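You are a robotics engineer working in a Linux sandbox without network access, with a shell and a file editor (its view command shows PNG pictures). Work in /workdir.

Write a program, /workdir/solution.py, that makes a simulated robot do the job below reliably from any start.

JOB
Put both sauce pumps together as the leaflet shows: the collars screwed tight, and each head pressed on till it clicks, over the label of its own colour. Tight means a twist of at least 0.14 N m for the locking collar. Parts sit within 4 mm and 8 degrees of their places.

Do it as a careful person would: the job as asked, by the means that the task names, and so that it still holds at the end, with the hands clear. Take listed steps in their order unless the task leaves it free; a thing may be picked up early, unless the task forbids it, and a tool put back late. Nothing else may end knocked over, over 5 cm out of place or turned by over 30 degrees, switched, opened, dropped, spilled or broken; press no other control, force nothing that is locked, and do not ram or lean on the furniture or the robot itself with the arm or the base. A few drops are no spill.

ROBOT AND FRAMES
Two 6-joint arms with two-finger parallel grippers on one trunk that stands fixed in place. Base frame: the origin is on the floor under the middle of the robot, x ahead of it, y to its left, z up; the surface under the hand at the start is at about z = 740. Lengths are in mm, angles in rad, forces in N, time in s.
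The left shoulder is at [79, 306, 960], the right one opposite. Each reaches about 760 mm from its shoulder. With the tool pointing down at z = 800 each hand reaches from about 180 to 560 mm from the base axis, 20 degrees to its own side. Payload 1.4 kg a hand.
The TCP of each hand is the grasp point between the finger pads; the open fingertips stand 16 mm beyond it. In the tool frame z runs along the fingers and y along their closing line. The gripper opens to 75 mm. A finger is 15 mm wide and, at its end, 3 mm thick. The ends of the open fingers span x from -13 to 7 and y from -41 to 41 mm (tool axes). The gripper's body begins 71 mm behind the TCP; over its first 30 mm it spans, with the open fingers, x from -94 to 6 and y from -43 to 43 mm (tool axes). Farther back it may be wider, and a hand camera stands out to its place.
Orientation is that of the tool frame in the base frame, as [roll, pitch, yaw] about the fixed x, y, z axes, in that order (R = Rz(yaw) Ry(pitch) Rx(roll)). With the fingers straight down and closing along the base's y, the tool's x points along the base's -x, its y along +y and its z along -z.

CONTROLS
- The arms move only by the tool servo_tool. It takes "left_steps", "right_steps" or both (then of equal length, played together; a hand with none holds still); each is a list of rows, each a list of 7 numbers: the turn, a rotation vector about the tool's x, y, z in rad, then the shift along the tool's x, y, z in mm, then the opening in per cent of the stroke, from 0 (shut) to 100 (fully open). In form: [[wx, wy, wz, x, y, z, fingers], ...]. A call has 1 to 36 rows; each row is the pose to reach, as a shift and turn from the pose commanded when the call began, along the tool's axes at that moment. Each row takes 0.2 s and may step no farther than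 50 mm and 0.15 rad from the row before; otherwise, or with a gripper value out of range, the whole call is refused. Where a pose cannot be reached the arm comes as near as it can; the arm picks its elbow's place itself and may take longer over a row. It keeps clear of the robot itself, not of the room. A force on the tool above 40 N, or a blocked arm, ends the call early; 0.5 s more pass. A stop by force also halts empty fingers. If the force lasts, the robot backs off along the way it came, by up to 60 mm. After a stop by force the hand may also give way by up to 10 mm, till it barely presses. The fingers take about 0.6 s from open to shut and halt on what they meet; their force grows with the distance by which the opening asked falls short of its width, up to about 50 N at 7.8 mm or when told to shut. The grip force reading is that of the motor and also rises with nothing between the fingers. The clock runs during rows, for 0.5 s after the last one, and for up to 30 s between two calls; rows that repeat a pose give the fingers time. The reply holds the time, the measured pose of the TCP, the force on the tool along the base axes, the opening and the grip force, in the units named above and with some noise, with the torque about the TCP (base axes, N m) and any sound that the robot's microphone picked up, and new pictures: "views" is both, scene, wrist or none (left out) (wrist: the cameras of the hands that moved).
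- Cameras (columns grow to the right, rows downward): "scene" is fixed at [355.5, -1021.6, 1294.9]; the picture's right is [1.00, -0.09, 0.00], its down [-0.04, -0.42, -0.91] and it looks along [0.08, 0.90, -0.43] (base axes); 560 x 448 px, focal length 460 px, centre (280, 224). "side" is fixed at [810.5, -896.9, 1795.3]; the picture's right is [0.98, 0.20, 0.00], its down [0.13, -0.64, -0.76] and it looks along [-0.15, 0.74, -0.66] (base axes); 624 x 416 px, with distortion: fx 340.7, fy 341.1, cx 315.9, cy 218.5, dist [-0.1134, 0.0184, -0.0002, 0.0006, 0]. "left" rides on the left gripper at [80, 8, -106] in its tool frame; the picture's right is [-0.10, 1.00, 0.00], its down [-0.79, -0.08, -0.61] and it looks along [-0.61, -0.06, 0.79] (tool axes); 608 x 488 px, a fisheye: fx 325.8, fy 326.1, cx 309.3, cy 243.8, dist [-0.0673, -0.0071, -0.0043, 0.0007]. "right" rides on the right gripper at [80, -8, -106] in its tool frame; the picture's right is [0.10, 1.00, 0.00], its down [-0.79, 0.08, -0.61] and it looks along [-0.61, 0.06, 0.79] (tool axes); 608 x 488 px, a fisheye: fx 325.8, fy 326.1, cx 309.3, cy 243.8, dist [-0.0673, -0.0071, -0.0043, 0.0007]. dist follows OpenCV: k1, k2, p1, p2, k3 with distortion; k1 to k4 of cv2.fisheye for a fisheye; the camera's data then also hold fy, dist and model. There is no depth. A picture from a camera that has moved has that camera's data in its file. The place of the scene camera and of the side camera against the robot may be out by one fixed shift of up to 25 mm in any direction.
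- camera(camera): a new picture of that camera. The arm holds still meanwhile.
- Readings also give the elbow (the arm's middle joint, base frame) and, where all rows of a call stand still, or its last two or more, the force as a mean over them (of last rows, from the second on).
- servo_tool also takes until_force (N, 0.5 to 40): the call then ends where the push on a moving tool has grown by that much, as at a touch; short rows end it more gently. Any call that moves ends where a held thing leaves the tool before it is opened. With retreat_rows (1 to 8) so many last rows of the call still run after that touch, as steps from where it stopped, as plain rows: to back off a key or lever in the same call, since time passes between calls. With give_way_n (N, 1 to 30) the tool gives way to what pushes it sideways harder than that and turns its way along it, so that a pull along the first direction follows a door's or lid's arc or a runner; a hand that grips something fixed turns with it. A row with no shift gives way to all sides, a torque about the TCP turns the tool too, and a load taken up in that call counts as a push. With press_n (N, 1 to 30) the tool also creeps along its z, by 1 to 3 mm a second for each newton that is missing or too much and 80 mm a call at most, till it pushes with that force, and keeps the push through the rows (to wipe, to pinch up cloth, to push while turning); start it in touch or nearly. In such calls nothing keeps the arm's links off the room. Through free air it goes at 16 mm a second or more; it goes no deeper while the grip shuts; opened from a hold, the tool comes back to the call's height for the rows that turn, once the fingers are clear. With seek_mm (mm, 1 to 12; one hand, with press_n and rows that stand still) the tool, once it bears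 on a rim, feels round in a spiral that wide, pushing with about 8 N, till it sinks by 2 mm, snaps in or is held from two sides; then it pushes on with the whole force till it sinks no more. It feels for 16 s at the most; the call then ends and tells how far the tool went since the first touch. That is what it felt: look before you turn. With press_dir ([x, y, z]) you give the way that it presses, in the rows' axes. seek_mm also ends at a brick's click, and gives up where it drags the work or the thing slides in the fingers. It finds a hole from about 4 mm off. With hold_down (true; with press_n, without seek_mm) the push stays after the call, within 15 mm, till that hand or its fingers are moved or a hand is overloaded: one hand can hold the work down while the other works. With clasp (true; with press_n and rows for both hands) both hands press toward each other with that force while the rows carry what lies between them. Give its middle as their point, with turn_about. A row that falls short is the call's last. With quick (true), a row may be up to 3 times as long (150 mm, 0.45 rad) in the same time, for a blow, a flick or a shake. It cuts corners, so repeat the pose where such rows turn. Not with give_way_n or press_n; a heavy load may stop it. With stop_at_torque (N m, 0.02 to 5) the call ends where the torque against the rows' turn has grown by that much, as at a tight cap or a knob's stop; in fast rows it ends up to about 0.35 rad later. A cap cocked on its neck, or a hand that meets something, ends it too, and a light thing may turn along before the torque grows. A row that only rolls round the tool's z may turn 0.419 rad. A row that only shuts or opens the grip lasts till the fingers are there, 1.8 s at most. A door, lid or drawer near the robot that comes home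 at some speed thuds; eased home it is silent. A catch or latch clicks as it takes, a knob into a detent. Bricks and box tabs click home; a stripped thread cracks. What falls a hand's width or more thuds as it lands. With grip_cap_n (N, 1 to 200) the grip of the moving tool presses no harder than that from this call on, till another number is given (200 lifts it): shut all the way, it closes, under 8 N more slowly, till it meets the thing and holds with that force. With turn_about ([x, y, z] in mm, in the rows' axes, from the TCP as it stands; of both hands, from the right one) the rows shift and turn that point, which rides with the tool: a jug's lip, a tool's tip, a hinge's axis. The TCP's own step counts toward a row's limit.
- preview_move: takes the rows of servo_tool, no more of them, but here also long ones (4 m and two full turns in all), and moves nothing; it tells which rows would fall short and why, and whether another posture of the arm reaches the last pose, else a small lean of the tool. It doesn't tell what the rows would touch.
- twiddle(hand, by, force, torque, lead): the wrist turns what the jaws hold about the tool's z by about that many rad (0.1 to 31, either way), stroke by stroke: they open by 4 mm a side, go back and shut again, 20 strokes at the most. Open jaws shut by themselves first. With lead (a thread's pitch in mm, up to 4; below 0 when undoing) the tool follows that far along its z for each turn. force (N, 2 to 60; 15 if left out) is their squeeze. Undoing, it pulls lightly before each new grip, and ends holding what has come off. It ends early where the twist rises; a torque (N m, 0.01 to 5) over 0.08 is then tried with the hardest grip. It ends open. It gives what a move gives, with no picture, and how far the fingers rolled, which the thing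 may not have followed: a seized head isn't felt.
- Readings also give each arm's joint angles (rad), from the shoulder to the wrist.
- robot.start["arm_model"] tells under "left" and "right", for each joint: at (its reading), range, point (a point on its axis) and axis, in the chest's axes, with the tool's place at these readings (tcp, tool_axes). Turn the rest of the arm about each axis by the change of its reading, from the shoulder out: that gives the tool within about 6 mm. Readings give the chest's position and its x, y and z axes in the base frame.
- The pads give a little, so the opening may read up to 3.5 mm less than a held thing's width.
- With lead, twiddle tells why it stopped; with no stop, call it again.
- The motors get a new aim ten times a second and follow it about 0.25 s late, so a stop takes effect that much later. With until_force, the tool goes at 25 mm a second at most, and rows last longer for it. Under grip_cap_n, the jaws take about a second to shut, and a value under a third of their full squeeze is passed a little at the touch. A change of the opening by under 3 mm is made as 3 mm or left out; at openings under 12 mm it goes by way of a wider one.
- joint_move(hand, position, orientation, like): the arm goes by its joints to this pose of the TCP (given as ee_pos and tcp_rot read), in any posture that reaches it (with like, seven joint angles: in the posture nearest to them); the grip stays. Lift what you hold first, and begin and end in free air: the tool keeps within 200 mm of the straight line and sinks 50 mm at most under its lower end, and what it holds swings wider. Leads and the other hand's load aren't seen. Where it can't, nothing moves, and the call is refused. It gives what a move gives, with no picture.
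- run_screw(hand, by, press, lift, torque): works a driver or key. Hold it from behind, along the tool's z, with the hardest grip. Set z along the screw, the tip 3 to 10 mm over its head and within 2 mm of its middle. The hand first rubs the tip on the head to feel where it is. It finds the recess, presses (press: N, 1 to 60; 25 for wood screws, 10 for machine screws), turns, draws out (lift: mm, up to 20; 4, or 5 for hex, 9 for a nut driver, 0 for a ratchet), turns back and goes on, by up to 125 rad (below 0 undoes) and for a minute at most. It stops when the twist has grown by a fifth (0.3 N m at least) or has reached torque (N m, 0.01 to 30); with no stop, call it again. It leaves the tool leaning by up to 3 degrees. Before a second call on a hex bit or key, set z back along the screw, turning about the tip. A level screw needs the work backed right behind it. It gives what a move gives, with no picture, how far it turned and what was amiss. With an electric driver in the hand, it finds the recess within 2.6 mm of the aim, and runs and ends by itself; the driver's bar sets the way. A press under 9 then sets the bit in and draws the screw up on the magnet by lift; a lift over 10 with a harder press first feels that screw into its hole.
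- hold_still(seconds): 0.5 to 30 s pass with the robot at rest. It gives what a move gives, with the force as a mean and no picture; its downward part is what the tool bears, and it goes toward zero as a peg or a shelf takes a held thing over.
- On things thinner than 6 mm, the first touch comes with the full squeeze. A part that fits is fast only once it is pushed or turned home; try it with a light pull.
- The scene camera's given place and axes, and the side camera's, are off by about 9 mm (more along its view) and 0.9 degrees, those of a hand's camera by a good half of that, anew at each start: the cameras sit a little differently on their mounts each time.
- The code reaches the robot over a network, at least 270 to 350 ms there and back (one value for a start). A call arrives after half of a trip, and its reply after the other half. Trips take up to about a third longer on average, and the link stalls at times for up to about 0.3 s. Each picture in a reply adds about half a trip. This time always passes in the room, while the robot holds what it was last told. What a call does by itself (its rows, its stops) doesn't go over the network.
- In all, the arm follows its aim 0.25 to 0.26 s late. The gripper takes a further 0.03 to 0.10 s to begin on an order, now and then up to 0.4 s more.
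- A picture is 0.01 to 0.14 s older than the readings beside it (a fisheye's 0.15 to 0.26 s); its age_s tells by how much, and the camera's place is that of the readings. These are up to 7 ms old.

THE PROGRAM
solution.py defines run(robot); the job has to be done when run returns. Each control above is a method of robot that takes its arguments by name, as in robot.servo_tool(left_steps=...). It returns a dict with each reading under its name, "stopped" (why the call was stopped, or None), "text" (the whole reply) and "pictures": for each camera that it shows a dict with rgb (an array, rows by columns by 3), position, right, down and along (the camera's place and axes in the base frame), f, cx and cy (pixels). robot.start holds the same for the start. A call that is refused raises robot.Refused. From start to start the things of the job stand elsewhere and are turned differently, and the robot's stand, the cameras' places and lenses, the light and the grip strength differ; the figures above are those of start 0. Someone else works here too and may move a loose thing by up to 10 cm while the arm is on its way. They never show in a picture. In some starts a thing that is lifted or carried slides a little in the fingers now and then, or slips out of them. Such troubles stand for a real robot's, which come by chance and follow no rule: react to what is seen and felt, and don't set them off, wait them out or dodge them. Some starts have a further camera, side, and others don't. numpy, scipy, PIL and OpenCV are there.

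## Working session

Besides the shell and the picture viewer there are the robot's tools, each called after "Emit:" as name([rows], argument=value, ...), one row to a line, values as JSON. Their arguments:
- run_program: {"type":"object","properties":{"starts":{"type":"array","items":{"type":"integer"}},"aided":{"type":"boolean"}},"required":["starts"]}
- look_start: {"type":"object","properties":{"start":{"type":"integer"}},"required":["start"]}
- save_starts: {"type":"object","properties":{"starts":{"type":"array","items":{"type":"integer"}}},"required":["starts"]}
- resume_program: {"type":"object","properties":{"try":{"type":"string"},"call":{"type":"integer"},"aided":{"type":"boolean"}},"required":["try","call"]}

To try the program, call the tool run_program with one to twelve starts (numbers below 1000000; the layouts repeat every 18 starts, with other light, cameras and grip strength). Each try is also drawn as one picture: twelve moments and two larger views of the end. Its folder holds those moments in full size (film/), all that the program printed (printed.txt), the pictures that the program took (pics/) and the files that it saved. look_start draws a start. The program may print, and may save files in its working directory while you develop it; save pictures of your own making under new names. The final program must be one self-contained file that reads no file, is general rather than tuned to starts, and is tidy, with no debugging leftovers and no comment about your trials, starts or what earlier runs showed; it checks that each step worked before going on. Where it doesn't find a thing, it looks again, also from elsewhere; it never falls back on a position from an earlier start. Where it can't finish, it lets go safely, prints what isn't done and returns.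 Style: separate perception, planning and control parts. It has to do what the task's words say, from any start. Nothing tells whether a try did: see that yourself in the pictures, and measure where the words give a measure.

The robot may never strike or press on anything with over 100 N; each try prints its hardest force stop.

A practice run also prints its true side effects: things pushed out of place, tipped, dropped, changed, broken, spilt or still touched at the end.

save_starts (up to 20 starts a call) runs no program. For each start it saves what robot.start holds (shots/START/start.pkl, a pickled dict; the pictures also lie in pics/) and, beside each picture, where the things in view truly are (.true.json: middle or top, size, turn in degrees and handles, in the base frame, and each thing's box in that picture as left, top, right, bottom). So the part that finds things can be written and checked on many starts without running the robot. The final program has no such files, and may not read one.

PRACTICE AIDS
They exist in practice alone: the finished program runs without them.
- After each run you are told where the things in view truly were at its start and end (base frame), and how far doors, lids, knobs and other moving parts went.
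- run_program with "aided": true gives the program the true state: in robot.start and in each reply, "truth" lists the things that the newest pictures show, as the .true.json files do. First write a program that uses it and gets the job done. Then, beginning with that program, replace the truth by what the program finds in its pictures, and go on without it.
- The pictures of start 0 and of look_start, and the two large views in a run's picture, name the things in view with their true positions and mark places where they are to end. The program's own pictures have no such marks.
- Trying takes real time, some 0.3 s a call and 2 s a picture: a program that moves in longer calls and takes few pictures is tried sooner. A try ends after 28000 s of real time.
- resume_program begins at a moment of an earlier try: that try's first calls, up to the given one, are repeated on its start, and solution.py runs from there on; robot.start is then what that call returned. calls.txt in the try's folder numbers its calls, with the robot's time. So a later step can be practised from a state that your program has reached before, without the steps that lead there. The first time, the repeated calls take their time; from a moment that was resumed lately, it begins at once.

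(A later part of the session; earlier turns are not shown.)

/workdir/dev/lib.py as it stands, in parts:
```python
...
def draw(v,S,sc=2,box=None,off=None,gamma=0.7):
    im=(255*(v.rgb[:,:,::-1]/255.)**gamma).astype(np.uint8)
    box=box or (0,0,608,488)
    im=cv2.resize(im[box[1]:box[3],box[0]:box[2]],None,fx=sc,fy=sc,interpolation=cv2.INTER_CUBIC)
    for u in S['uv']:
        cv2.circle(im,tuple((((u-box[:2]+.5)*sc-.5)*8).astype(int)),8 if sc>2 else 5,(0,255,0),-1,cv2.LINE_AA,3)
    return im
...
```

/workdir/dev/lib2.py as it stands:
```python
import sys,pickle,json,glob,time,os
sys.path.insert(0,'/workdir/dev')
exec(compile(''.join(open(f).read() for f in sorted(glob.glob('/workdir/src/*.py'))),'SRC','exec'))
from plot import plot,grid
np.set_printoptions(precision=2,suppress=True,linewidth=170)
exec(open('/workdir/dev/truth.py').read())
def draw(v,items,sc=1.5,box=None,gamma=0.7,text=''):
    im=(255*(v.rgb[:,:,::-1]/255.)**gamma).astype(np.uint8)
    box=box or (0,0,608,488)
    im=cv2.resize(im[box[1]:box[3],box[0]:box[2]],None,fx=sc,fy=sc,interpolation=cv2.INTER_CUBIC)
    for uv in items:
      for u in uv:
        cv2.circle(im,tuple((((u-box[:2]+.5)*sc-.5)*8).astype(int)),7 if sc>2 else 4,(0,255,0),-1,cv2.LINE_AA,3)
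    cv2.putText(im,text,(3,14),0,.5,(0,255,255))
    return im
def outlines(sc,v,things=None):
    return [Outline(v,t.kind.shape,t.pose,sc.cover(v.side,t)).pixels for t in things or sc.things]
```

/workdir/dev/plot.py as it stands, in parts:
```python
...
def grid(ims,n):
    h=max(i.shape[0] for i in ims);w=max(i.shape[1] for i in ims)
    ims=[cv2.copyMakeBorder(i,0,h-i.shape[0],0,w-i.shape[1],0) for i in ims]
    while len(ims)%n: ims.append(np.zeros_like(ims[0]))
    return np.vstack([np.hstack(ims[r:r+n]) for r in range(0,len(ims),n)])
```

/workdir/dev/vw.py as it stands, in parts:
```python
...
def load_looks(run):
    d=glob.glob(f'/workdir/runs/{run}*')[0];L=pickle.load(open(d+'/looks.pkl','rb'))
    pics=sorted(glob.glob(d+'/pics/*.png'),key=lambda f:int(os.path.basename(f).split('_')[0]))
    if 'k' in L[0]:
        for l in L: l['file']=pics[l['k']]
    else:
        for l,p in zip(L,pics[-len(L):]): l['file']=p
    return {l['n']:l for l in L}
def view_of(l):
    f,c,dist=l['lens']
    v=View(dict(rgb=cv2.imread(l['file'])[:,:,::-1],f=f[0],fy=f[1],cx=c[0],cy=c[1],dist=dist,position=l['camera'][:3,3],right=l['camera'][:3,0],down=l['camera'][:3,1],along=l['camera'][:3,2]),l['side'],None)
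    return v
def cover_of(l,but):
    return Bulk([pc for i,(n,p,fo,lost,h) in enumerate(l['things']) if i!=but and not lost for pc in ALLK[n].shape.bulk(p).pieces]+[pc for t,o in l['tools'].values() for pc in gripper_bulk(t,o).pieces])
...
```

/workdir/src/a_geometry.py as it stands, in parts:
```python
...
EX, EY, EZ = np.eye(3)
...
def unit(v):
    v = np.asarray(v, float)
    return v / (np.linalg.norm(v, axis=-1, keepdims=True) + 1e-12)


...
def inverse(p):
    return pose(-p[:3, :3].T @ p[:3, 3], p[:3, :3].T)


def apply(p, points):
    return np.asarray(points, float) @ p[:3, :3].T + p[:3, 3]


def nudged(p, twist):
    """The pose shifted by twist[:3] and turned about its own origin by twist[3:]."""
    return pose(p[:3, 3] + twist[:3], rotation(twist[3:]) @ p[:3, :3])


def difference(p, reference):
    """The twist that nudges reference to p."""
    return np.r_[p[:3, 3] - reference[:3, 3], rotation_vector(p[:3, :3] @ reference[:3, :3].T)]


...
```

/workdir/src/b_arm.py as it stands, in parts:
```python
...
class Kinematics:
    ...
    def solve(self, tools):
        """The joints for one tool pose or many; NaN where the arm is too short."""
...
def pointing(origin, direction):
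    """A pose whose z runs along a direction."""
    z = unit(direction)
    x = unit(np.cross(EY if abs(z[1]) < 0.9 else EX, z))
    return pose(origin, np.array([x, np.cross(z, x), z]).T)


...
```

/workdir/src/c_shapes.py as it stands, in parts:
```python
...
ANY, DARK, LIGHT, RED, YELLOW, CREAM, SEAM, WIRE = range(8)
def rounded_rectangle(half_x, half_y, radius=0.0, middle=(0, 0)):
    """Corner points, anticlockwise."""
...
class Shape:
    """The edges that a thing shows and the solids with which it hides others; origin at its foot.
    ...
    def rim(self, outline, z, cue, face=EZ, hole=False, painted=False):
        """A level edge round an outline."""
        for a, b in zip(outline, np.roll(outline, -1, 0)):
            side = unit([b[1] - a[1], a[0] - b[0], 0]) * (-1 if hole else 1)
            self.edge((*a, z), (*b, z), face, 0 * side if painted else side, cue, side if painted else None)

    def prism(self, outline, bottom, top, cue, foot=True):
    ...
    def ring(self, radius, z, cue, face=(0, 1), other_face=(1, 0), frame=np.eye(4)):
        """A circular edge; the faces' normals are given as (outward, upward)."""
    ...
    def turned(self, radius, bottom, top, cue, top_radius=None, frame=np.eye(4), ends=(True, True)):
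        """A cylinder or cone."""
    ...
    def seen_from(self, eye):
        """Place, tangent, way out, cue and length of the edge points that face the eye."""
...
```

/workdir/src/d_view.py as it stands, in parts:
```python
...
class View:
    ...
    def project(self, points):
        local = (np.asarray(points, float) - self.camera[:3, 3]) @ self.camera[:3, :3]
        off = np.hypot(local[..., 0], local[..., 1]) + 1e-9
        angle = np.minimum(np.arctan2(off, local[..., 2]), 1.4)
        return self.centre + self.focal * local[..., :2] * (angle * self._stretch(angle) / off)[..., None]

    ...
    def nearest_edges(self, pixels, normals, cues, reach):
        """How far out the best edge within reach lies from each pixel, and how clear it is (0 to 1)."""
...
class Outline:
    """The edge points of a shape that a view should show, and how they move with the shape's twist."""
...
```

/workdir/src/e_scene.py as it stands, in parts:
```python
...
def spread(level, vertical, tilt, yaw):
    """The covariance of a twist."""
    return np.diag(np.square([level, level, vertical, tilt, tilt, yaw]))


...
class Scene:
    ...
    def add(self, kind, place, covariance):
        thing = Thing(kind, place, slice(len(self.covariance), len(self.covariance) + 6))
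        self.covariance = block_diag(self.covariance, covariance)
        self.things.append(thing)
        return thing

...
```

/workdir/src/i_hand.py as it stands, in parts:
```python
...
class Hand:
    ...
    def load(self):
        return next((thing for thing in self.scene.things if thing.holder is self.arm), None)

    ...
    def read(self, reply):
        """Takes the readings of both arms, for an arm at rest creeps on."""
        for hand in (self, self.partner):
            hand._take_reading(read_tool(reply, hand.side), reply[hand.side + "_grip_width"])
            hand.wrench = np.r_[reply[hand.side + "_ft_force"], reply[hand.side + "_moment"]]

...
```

View /workdir/v/collar.jpg

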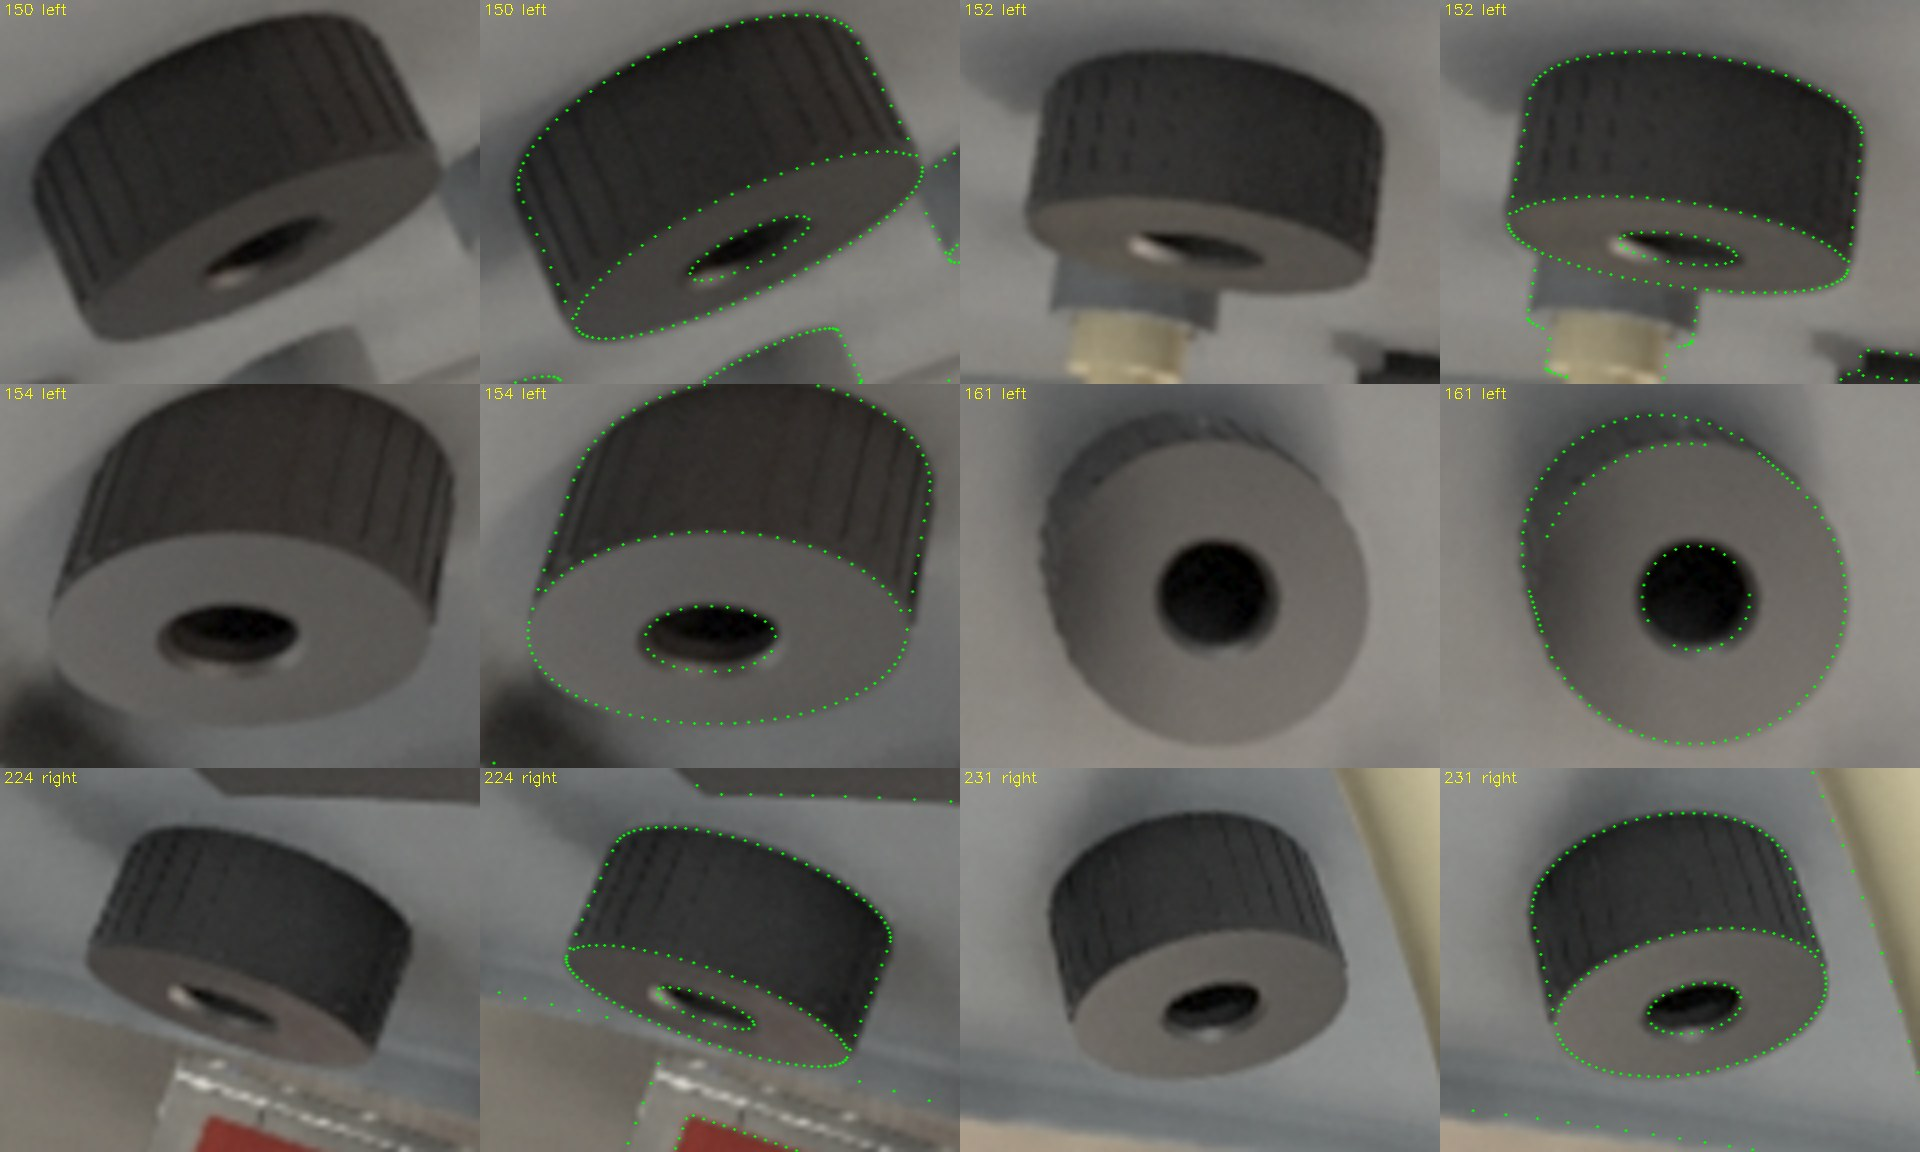

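View /workdir/v/piston.jpg

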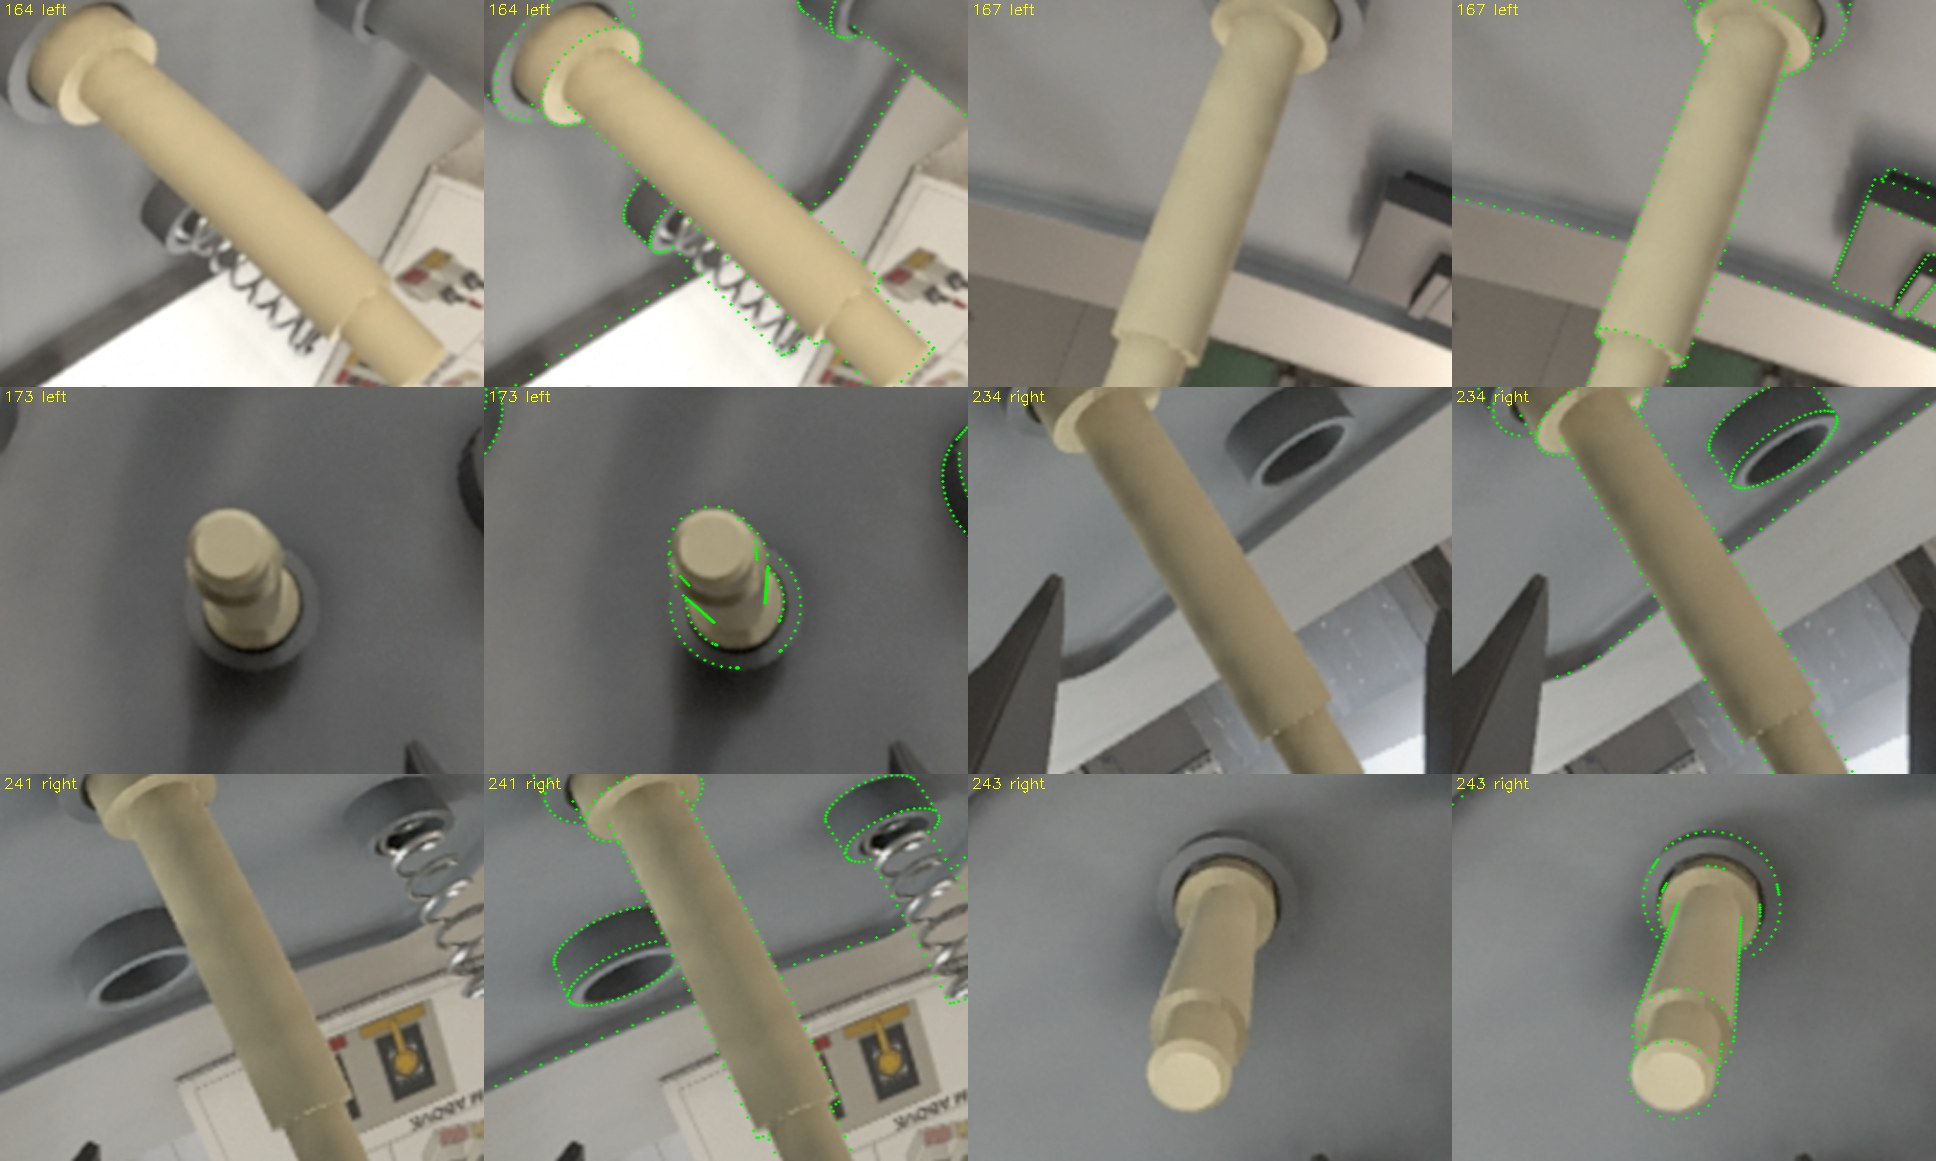

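```bash
cd /workdir; export OMP_NUM_THREADS=1 OPENBLAS_NUM_THREADS=1; ls shots | head -30; python - <<'E'
import json,glob
f=sorted(glob.glob('shots/0/pics/*.true.json'))
print(f)
seen=set()
for g in f:
    d=json.load(open(g))
    for t in (d if isinstance(d,list) else d.get('things',d)):
        k=t['name'] if isinstance(t,dict) else t
        if k in seen: continue
        seen.add(k);print({a:b for a,b in t.items() if a not in('box',)})
E
python dev/vw.py 015 113,116,121,202,207,211 130 1.85 01 4; cp v/a.jpg v/jar.jpg
```

```text
0
1
10
11
12
13
14
15
16
17
2
3
4
5
6
7
8
9
['shots/0/pics/000_left.true.json', 'shots/0/pics/000_right.true.json', 'shots/0/pics/000_scene.true.json', 'shots/0/pics/000_side.true.json']
{'name': 'sauce pump stand', 'centre': [361.0, -27.0, 765.0], 'size': [210.0, 130.0, 50.0], 'yaw': -18.0, 'tilt': 0, 'foot_top_z': [740.0, 790.0]}
{'name': 'sauce jar', 'centre': [498.0, 384.0, 796.0], 'size': [58.0, 86.0, 105.0], 'yaw': -98.0, 'tilt': 0, 'foot_top_z': [744.0, 849.0]}
{'name': 'jar lid', 'centre': [350.0, 403.0, 754.0], 'size': [58.0, 86.0, 21.0], 'yaw': -98.0, 'tilt': 0, 'foot_top_z': [744.0, 765.0]}
{'name': 'pump barrel', 'centre': [502.0, 300.0, 799.0], 'size': [36.0, 36.0, 110.0], 'yaw': -98.0, 'tilt': 0, 'foot_top_z': [744.0, 854.0]}
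{'name': 'pump spring', 'centre': [453.0, 233.0, 774.0], 'size': [18.0, 18.0, 60.0], 'yaw': -98.0, 'tilt': 0, 'foot_top_z': [744.0, 804.0]}
{'name': 'pump piston', 'centre': [408.0, 313.0, 788.0], 'size': [19.0, 19.0, 88.0], 'yaw': -98.0, 'tilt': 0, 'foot_top_z': [744.0, 832.0]}
{'name': 'locking collar', 'centre': [364.0, 250.0, 752.0], 'size': [37.0, 37.0, 16.0], 'yaw': -8.0, 'tilt': 0, 'foot_top_z': [744.0, 760.0]}
{'name': 'yellow pump head', 'centre': [384.0, -502.0, 754.0], 'size': [30.0, 74.0, 28.0], 'yaw': 60.0, 'tilt': 0, 'foot_top_z': [740.0, 768.0]}
{'name': 'red pump head', 'centre': [295.0, 310.0, 758.0], 'size': [30.0, 74.0, 28.0], 'yaw': -98.0, 'tilt': 0, 'foot_top_z': [744.0, 772.0]}
{'name': 'left sauce pump tray', 'centre': [405.0, 326.0, 749.0], 'size': [265.0, 325.0, 18.0], 'yaw': -98.0, 'tilt': 0, 'foot_top_z': [740.0, 758.0]}
```

View /workdir/v/jar.jpg

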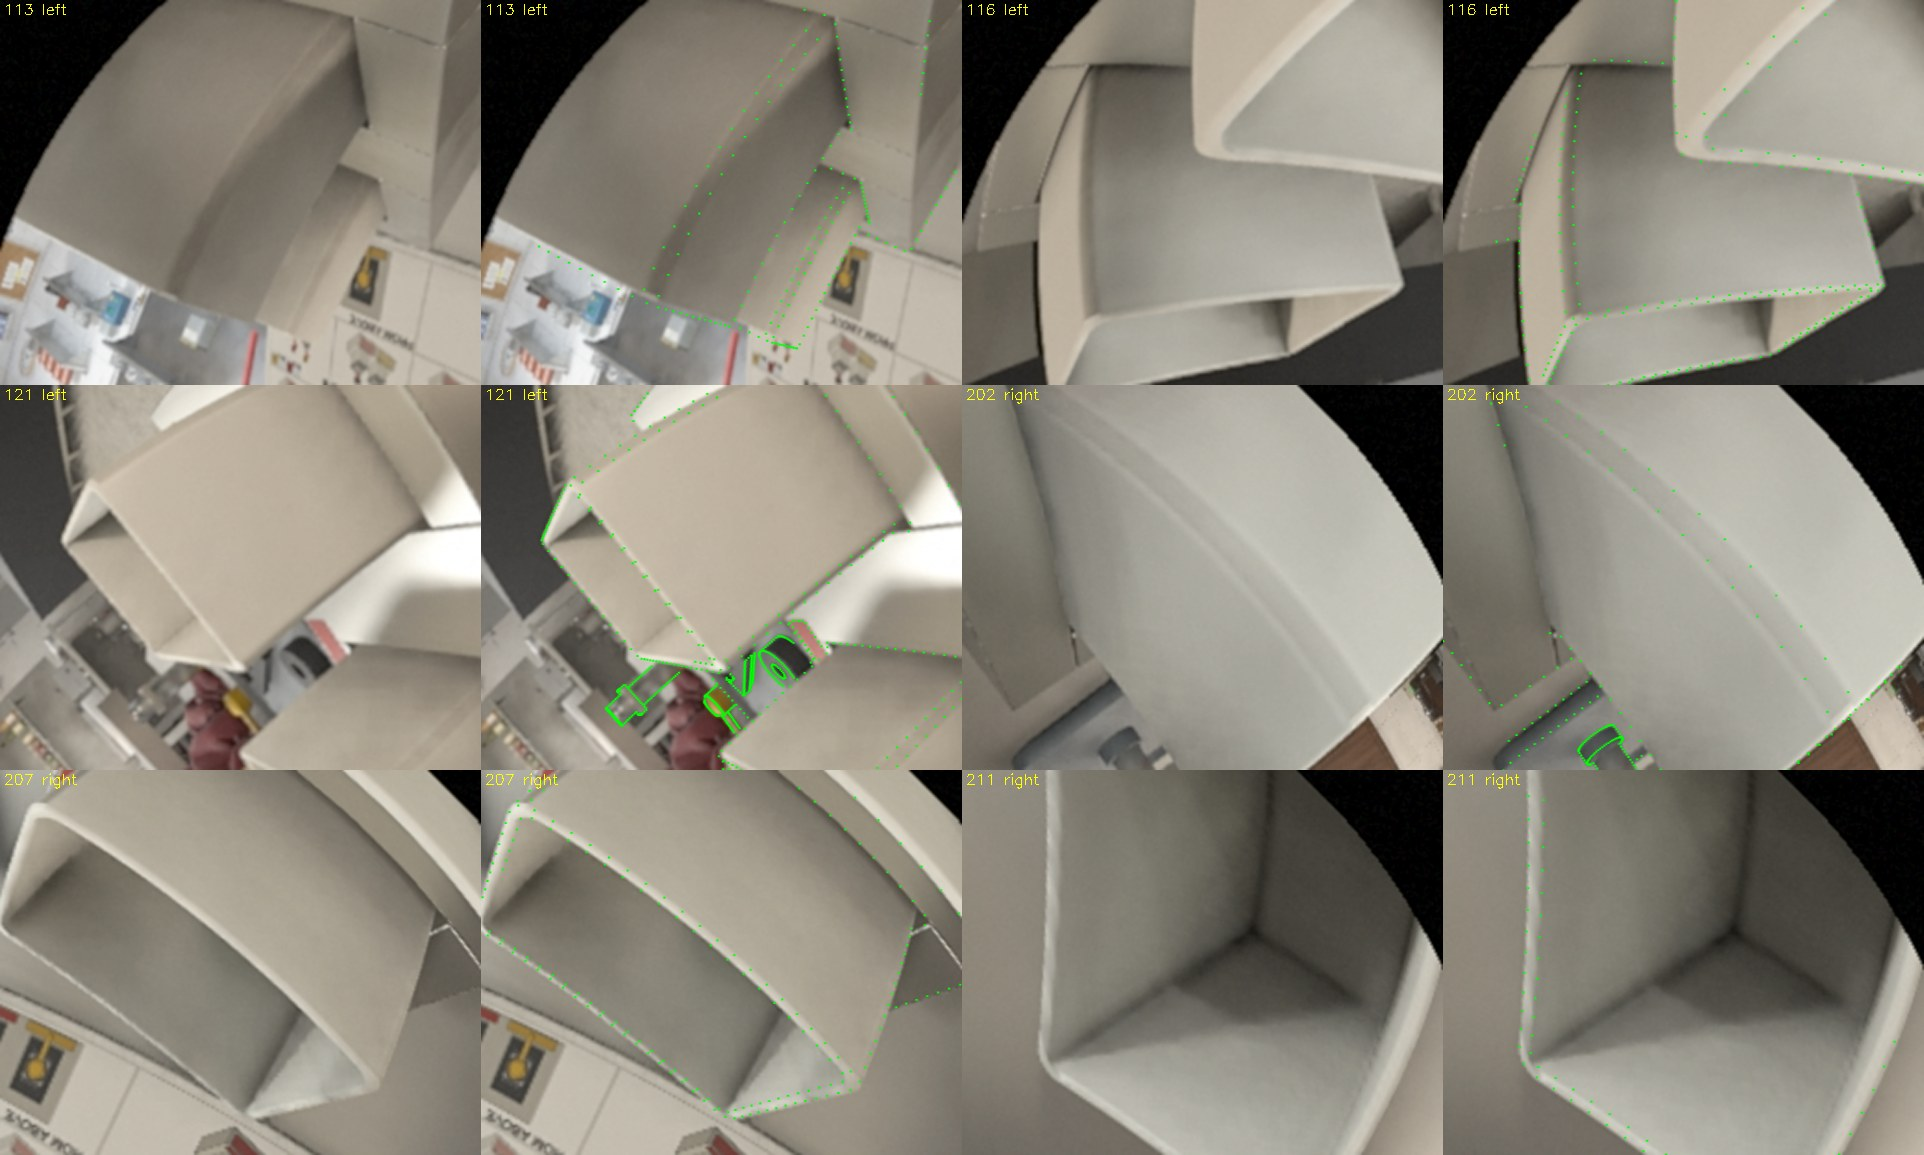

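```bash
cd /workdir; export OMP_NUM_THREADS=1 OPENBLAS_NUM_THREADS=1; cat > dev/dims.py <<'E'
import sys
sys.argv=sys.argv[:1]+sys.argv[1:]
__name__='x'
exec(open('/workdir/dev/vw.py').read())
def lid(px=25,py=38.5,pz=5.8,hx=29,hy=43,top=13.3,r=13.55,ry=21.8,rx=15.8,rw=2.5,rt=21):
    s=Shape(2)
    s.prism(rounded_rectangle(px,py),0,pz,ANY)
    s.prism(rounded_rectangle(hx,hy),pz,top,ANY)
    s.ring(r,top,ANY,(0,1),(-1,0))
    for y in (ry,-ry): s.prism(rounded_rectangle(rx,rw,0,(0,y)),top,rt,ANY)
    return s
def jar(hx=29,hy=43,ix=27,iy=41,cr=3):
    s=Shape(2)
    s.prism(rounded_rectangle(hx,hy,cr),0,105,ANY)
    s.rim(rounded_rectangle(ix,iy),105,LIGHT,hole=True)
    return s
def barrel(r=12.9,f0=80.4,f1=87.7,fh=18,nr=13,bore=10.5,top=110):
    s=Shape(2)
    s.turned(r,0,f0,ANY,ends=(True,False))
    s.prism(rounded_rectangle(fh,fh),f0,f1,ANY)
    s.turned(nr,f1,top,ANY,ends=(False,True))
    s.ring(bore,top,ANY,(0,1),(-1,0))
    return s
def piston(r0=9.7,z0=20,r1=6.1,z1=76.5,r2=4.7,top=87.6):
    s=Shape(2)
    s.turned(r0,0,z0,CREAM);s.turned(r1,z0,z1,CREAM,ends=(False,True));s.turned(r2,z1,top,CREAM,ends=(False,True))
    return s
def collar(r=18.7,h=16,hole=6.8):
    s=Shape(1.5);s.turned(r,0,h,ANY);s.ring(hole,h,ANY,(0,1),(-1,0));return s
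def head(cue):
  def f(r=14.8,z1=23.6,top=28,r2=10.9,sz=19.3,by=49.7,ty=55.5,tz=9.75,sr=3.85):
    s=Shape(2)
    s.turned(r,0,z1,cue,ends=(True,False));s.ring(r,z1,cue,unit([1,1]),(1,0));s.turned(r,z1,top,cue,r2,ends=(False,True))
    root,bend,tip=np.array([(0,0,sz),(0,-by,sz),(0,-ty,tz)])
    s.turned(sr,15,by,cue,frame=pointing(root,bend-root),ends=(False,False))
    s.turned(sr,2,np.linalg.norm(tip-bend),cue,frame=pointing(bend,tip-bend),ends=(False,True))
    return s
  return f
def refit(name,fn,L,fixed=(),prior=1.0):
    import inspect
    keys=list(inspect.signature(fn).parameters);p=np.array([v.default for v in inspect.signature(fn).parameters.values()],float);p0=p.copy()
    obs=[]
    for l in L:
        for i,(n,pl,fo,lost,h) in enumerate(l['things']):
            if fo and n==name: obs.append([view_of(l),pl.copy(),cover_of(l,i),pl.copy(),l['n']])
    K=len(p)
    for it,reach in enumerate((4,4,3,3,2.5,2,2,1.8)):
        sh=fn(*p);eps=1e-3;alt=[fn(*(p+eps*np.eye(K)[k])) for k in range(K)]
        N=K+1+6*len(obs);H=np.zeros((N,N));g=np.zeros(N);st=[]
        for j,(v,pl,cov,pl0,n) in enumerate(obs):
            o=Outline(v,sh,pl,cov)
            if len(o.pixels)<10: continue
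            eye=apply(inverse(pl),v.camera[:3,3]);D=np.zeros((len(o.pixels),K))
            for k in range(K):
                r=alt[k].seen_from(eye)
                d=np.linalg.norm(o.rows[:,None,:3]-r[None,:,:3],axis=2)+np.linalg.norm(o.rows[:,None,3:6]-r[None,:,3:6],axis=2)*.01;m=d.argmin(1)
                mv=(r[m,:3]-o.rows[:,:3])/eps;mv[np.linalg.norm(mv,axis=1)>5]=0
                D[:,k]=(o.normal_rates[:,:3]*(mv@pl[:3,:3].T)).sum(1)
            off,cl=v.nearest_edges(o.pixels,o.normals,o.cues,reach)
            w=o.weights*cl/(1+(off/(.4*reach))**2)/.36
            J=np.zeros((len(off),N));J[:,:K]=D;J[:,K]=1;J[:,K+1+6*j:K+7+6*j]=o.normal_rates
            H+=J.T*w@J;g+=J.T*w@off;st.append(np.sqrt((w*off**2).sum()/w.sum()))
        for j,(v,pl,cov,pl0,n) in enumerate(obs):
            P=np.linalg.inv(spread(1.5,1.5,.015,.015));s=slice(K+1+6*j,K+7+6*j);H[s,s]+=P;g[s]+=P@difference(pl0,pl)
        for k in range(K):
            w=1e5 if keys[k] in fixed else prior**-2;H[k,k]+=w;g[k]+=w*(p0[k]-p[k])
        H[K,K]+=1/.2**2
        x=np.linalg.solve(H,g);p+=x[:K]
        for j,ob in enumerate(obs): ob[1]=nudged(ob[1],x[K+1+6*j:K+7+6*j])
    sd=np.sqrt(np.diag(np.linalg.inv(H)))[:K]
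    print(name,len(obs),' '.join('%s=%.2f(%.2f)'%a for a in zip(keys,p,sd)),'bias %.2f rms %.2f'%(x[K],np.mean(st)))
    return fn(*p),obs
E
cat > dev/t28.py <<'E'
exec(open('/workdir/dev/dims.py').read())
L=list(load_looks('015').values())
s,obs=refit('lid',lid,L,('hy','rt'))
ims=[]
for v,pl,cov,_,n in obs[:9]:
    u=np.clip(v.project(apply(pl,EZ*10)),(130,100),(478,388)).astype(int)
    ims.append(draw(v,[Outline(v,s,pl,cov).pixels],2.4,(u[0]-130,u[1]-100,u[0]+130,u[1]+100),.6,str(n)))
cv2.imwrite('v/a.jpg',grid(ims,3),[1,88])
refit('jar',jar,L,('hy',))
refit('barrel',barrel,L,('top',))
refit('piston',piston,L,())
refit('collar',collar,L,('h',))
refit('red head',head(RED),L,('top',))
refit('yellow head',head(YELLOW),L,('top',))
E
time python dev/t28.py
```

```text
lid 9 px=24.66(0.06) py=38.80(0.06) pz=6.08(0.04) hx=29.10(0.05) hy=43.00(0.00) top=13.96(0.03) r=13.33(0.04) ry=22.05(0.03) rx=15.99(0.04) rw=2.93(0.03) rt=21.00(0.00) bias -0.32 rms 0.49
jar 10 hx=29.03(0.08) hy=43.00(0.00) ix=26.40(0.08) iy=40.40(0.07) cr=2.69(0.04) bias -0.16 rms 0.39
barrel 5 r=13.04(0.10) f0=80.10(0.22) f1=87.58(0.16) fh=17.96(0.13) nr=13.11(0.10) bore=10.89(0.09) top=110.00(0.00) bias -0.08 rms 0.40
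piston 10 r0=9.86(0.07) z0=19.98(0.51) r1=6.08(0.05) z1=76.85(0.38) r2=4.59(0.05) top=88.23(0.37) bias -0.03 rms 0.43
collar 9 r=19.10(0.05) h=16.00(0.00) hole=7.05(0.07) bias 0.15 rms 0.30
red head 5 r=14.80(0.05) z1=23.84(0.06) top=28.00(0.00) r2=10.92(0.06) sz=19.40(0.08) by=49.53(0.25) ty=55.79(0.24) tz=9.62(0.18) sr=3.81(0.03) bias -0.04 rms 0.36
yellow head 4 r=14.26(0.08) z1=23.38(0.11) top=28.00(0.00) r2=11.62(0.14) sz=19.49(0.16) by=49.92(0.42) ty=55.95(0.34) tz=9.23(0.31) sr=3.92(0.07) bias 0.06 rms 0.35
real	0m18.272s
user	0m18.045s
sys	0m0.172s
```

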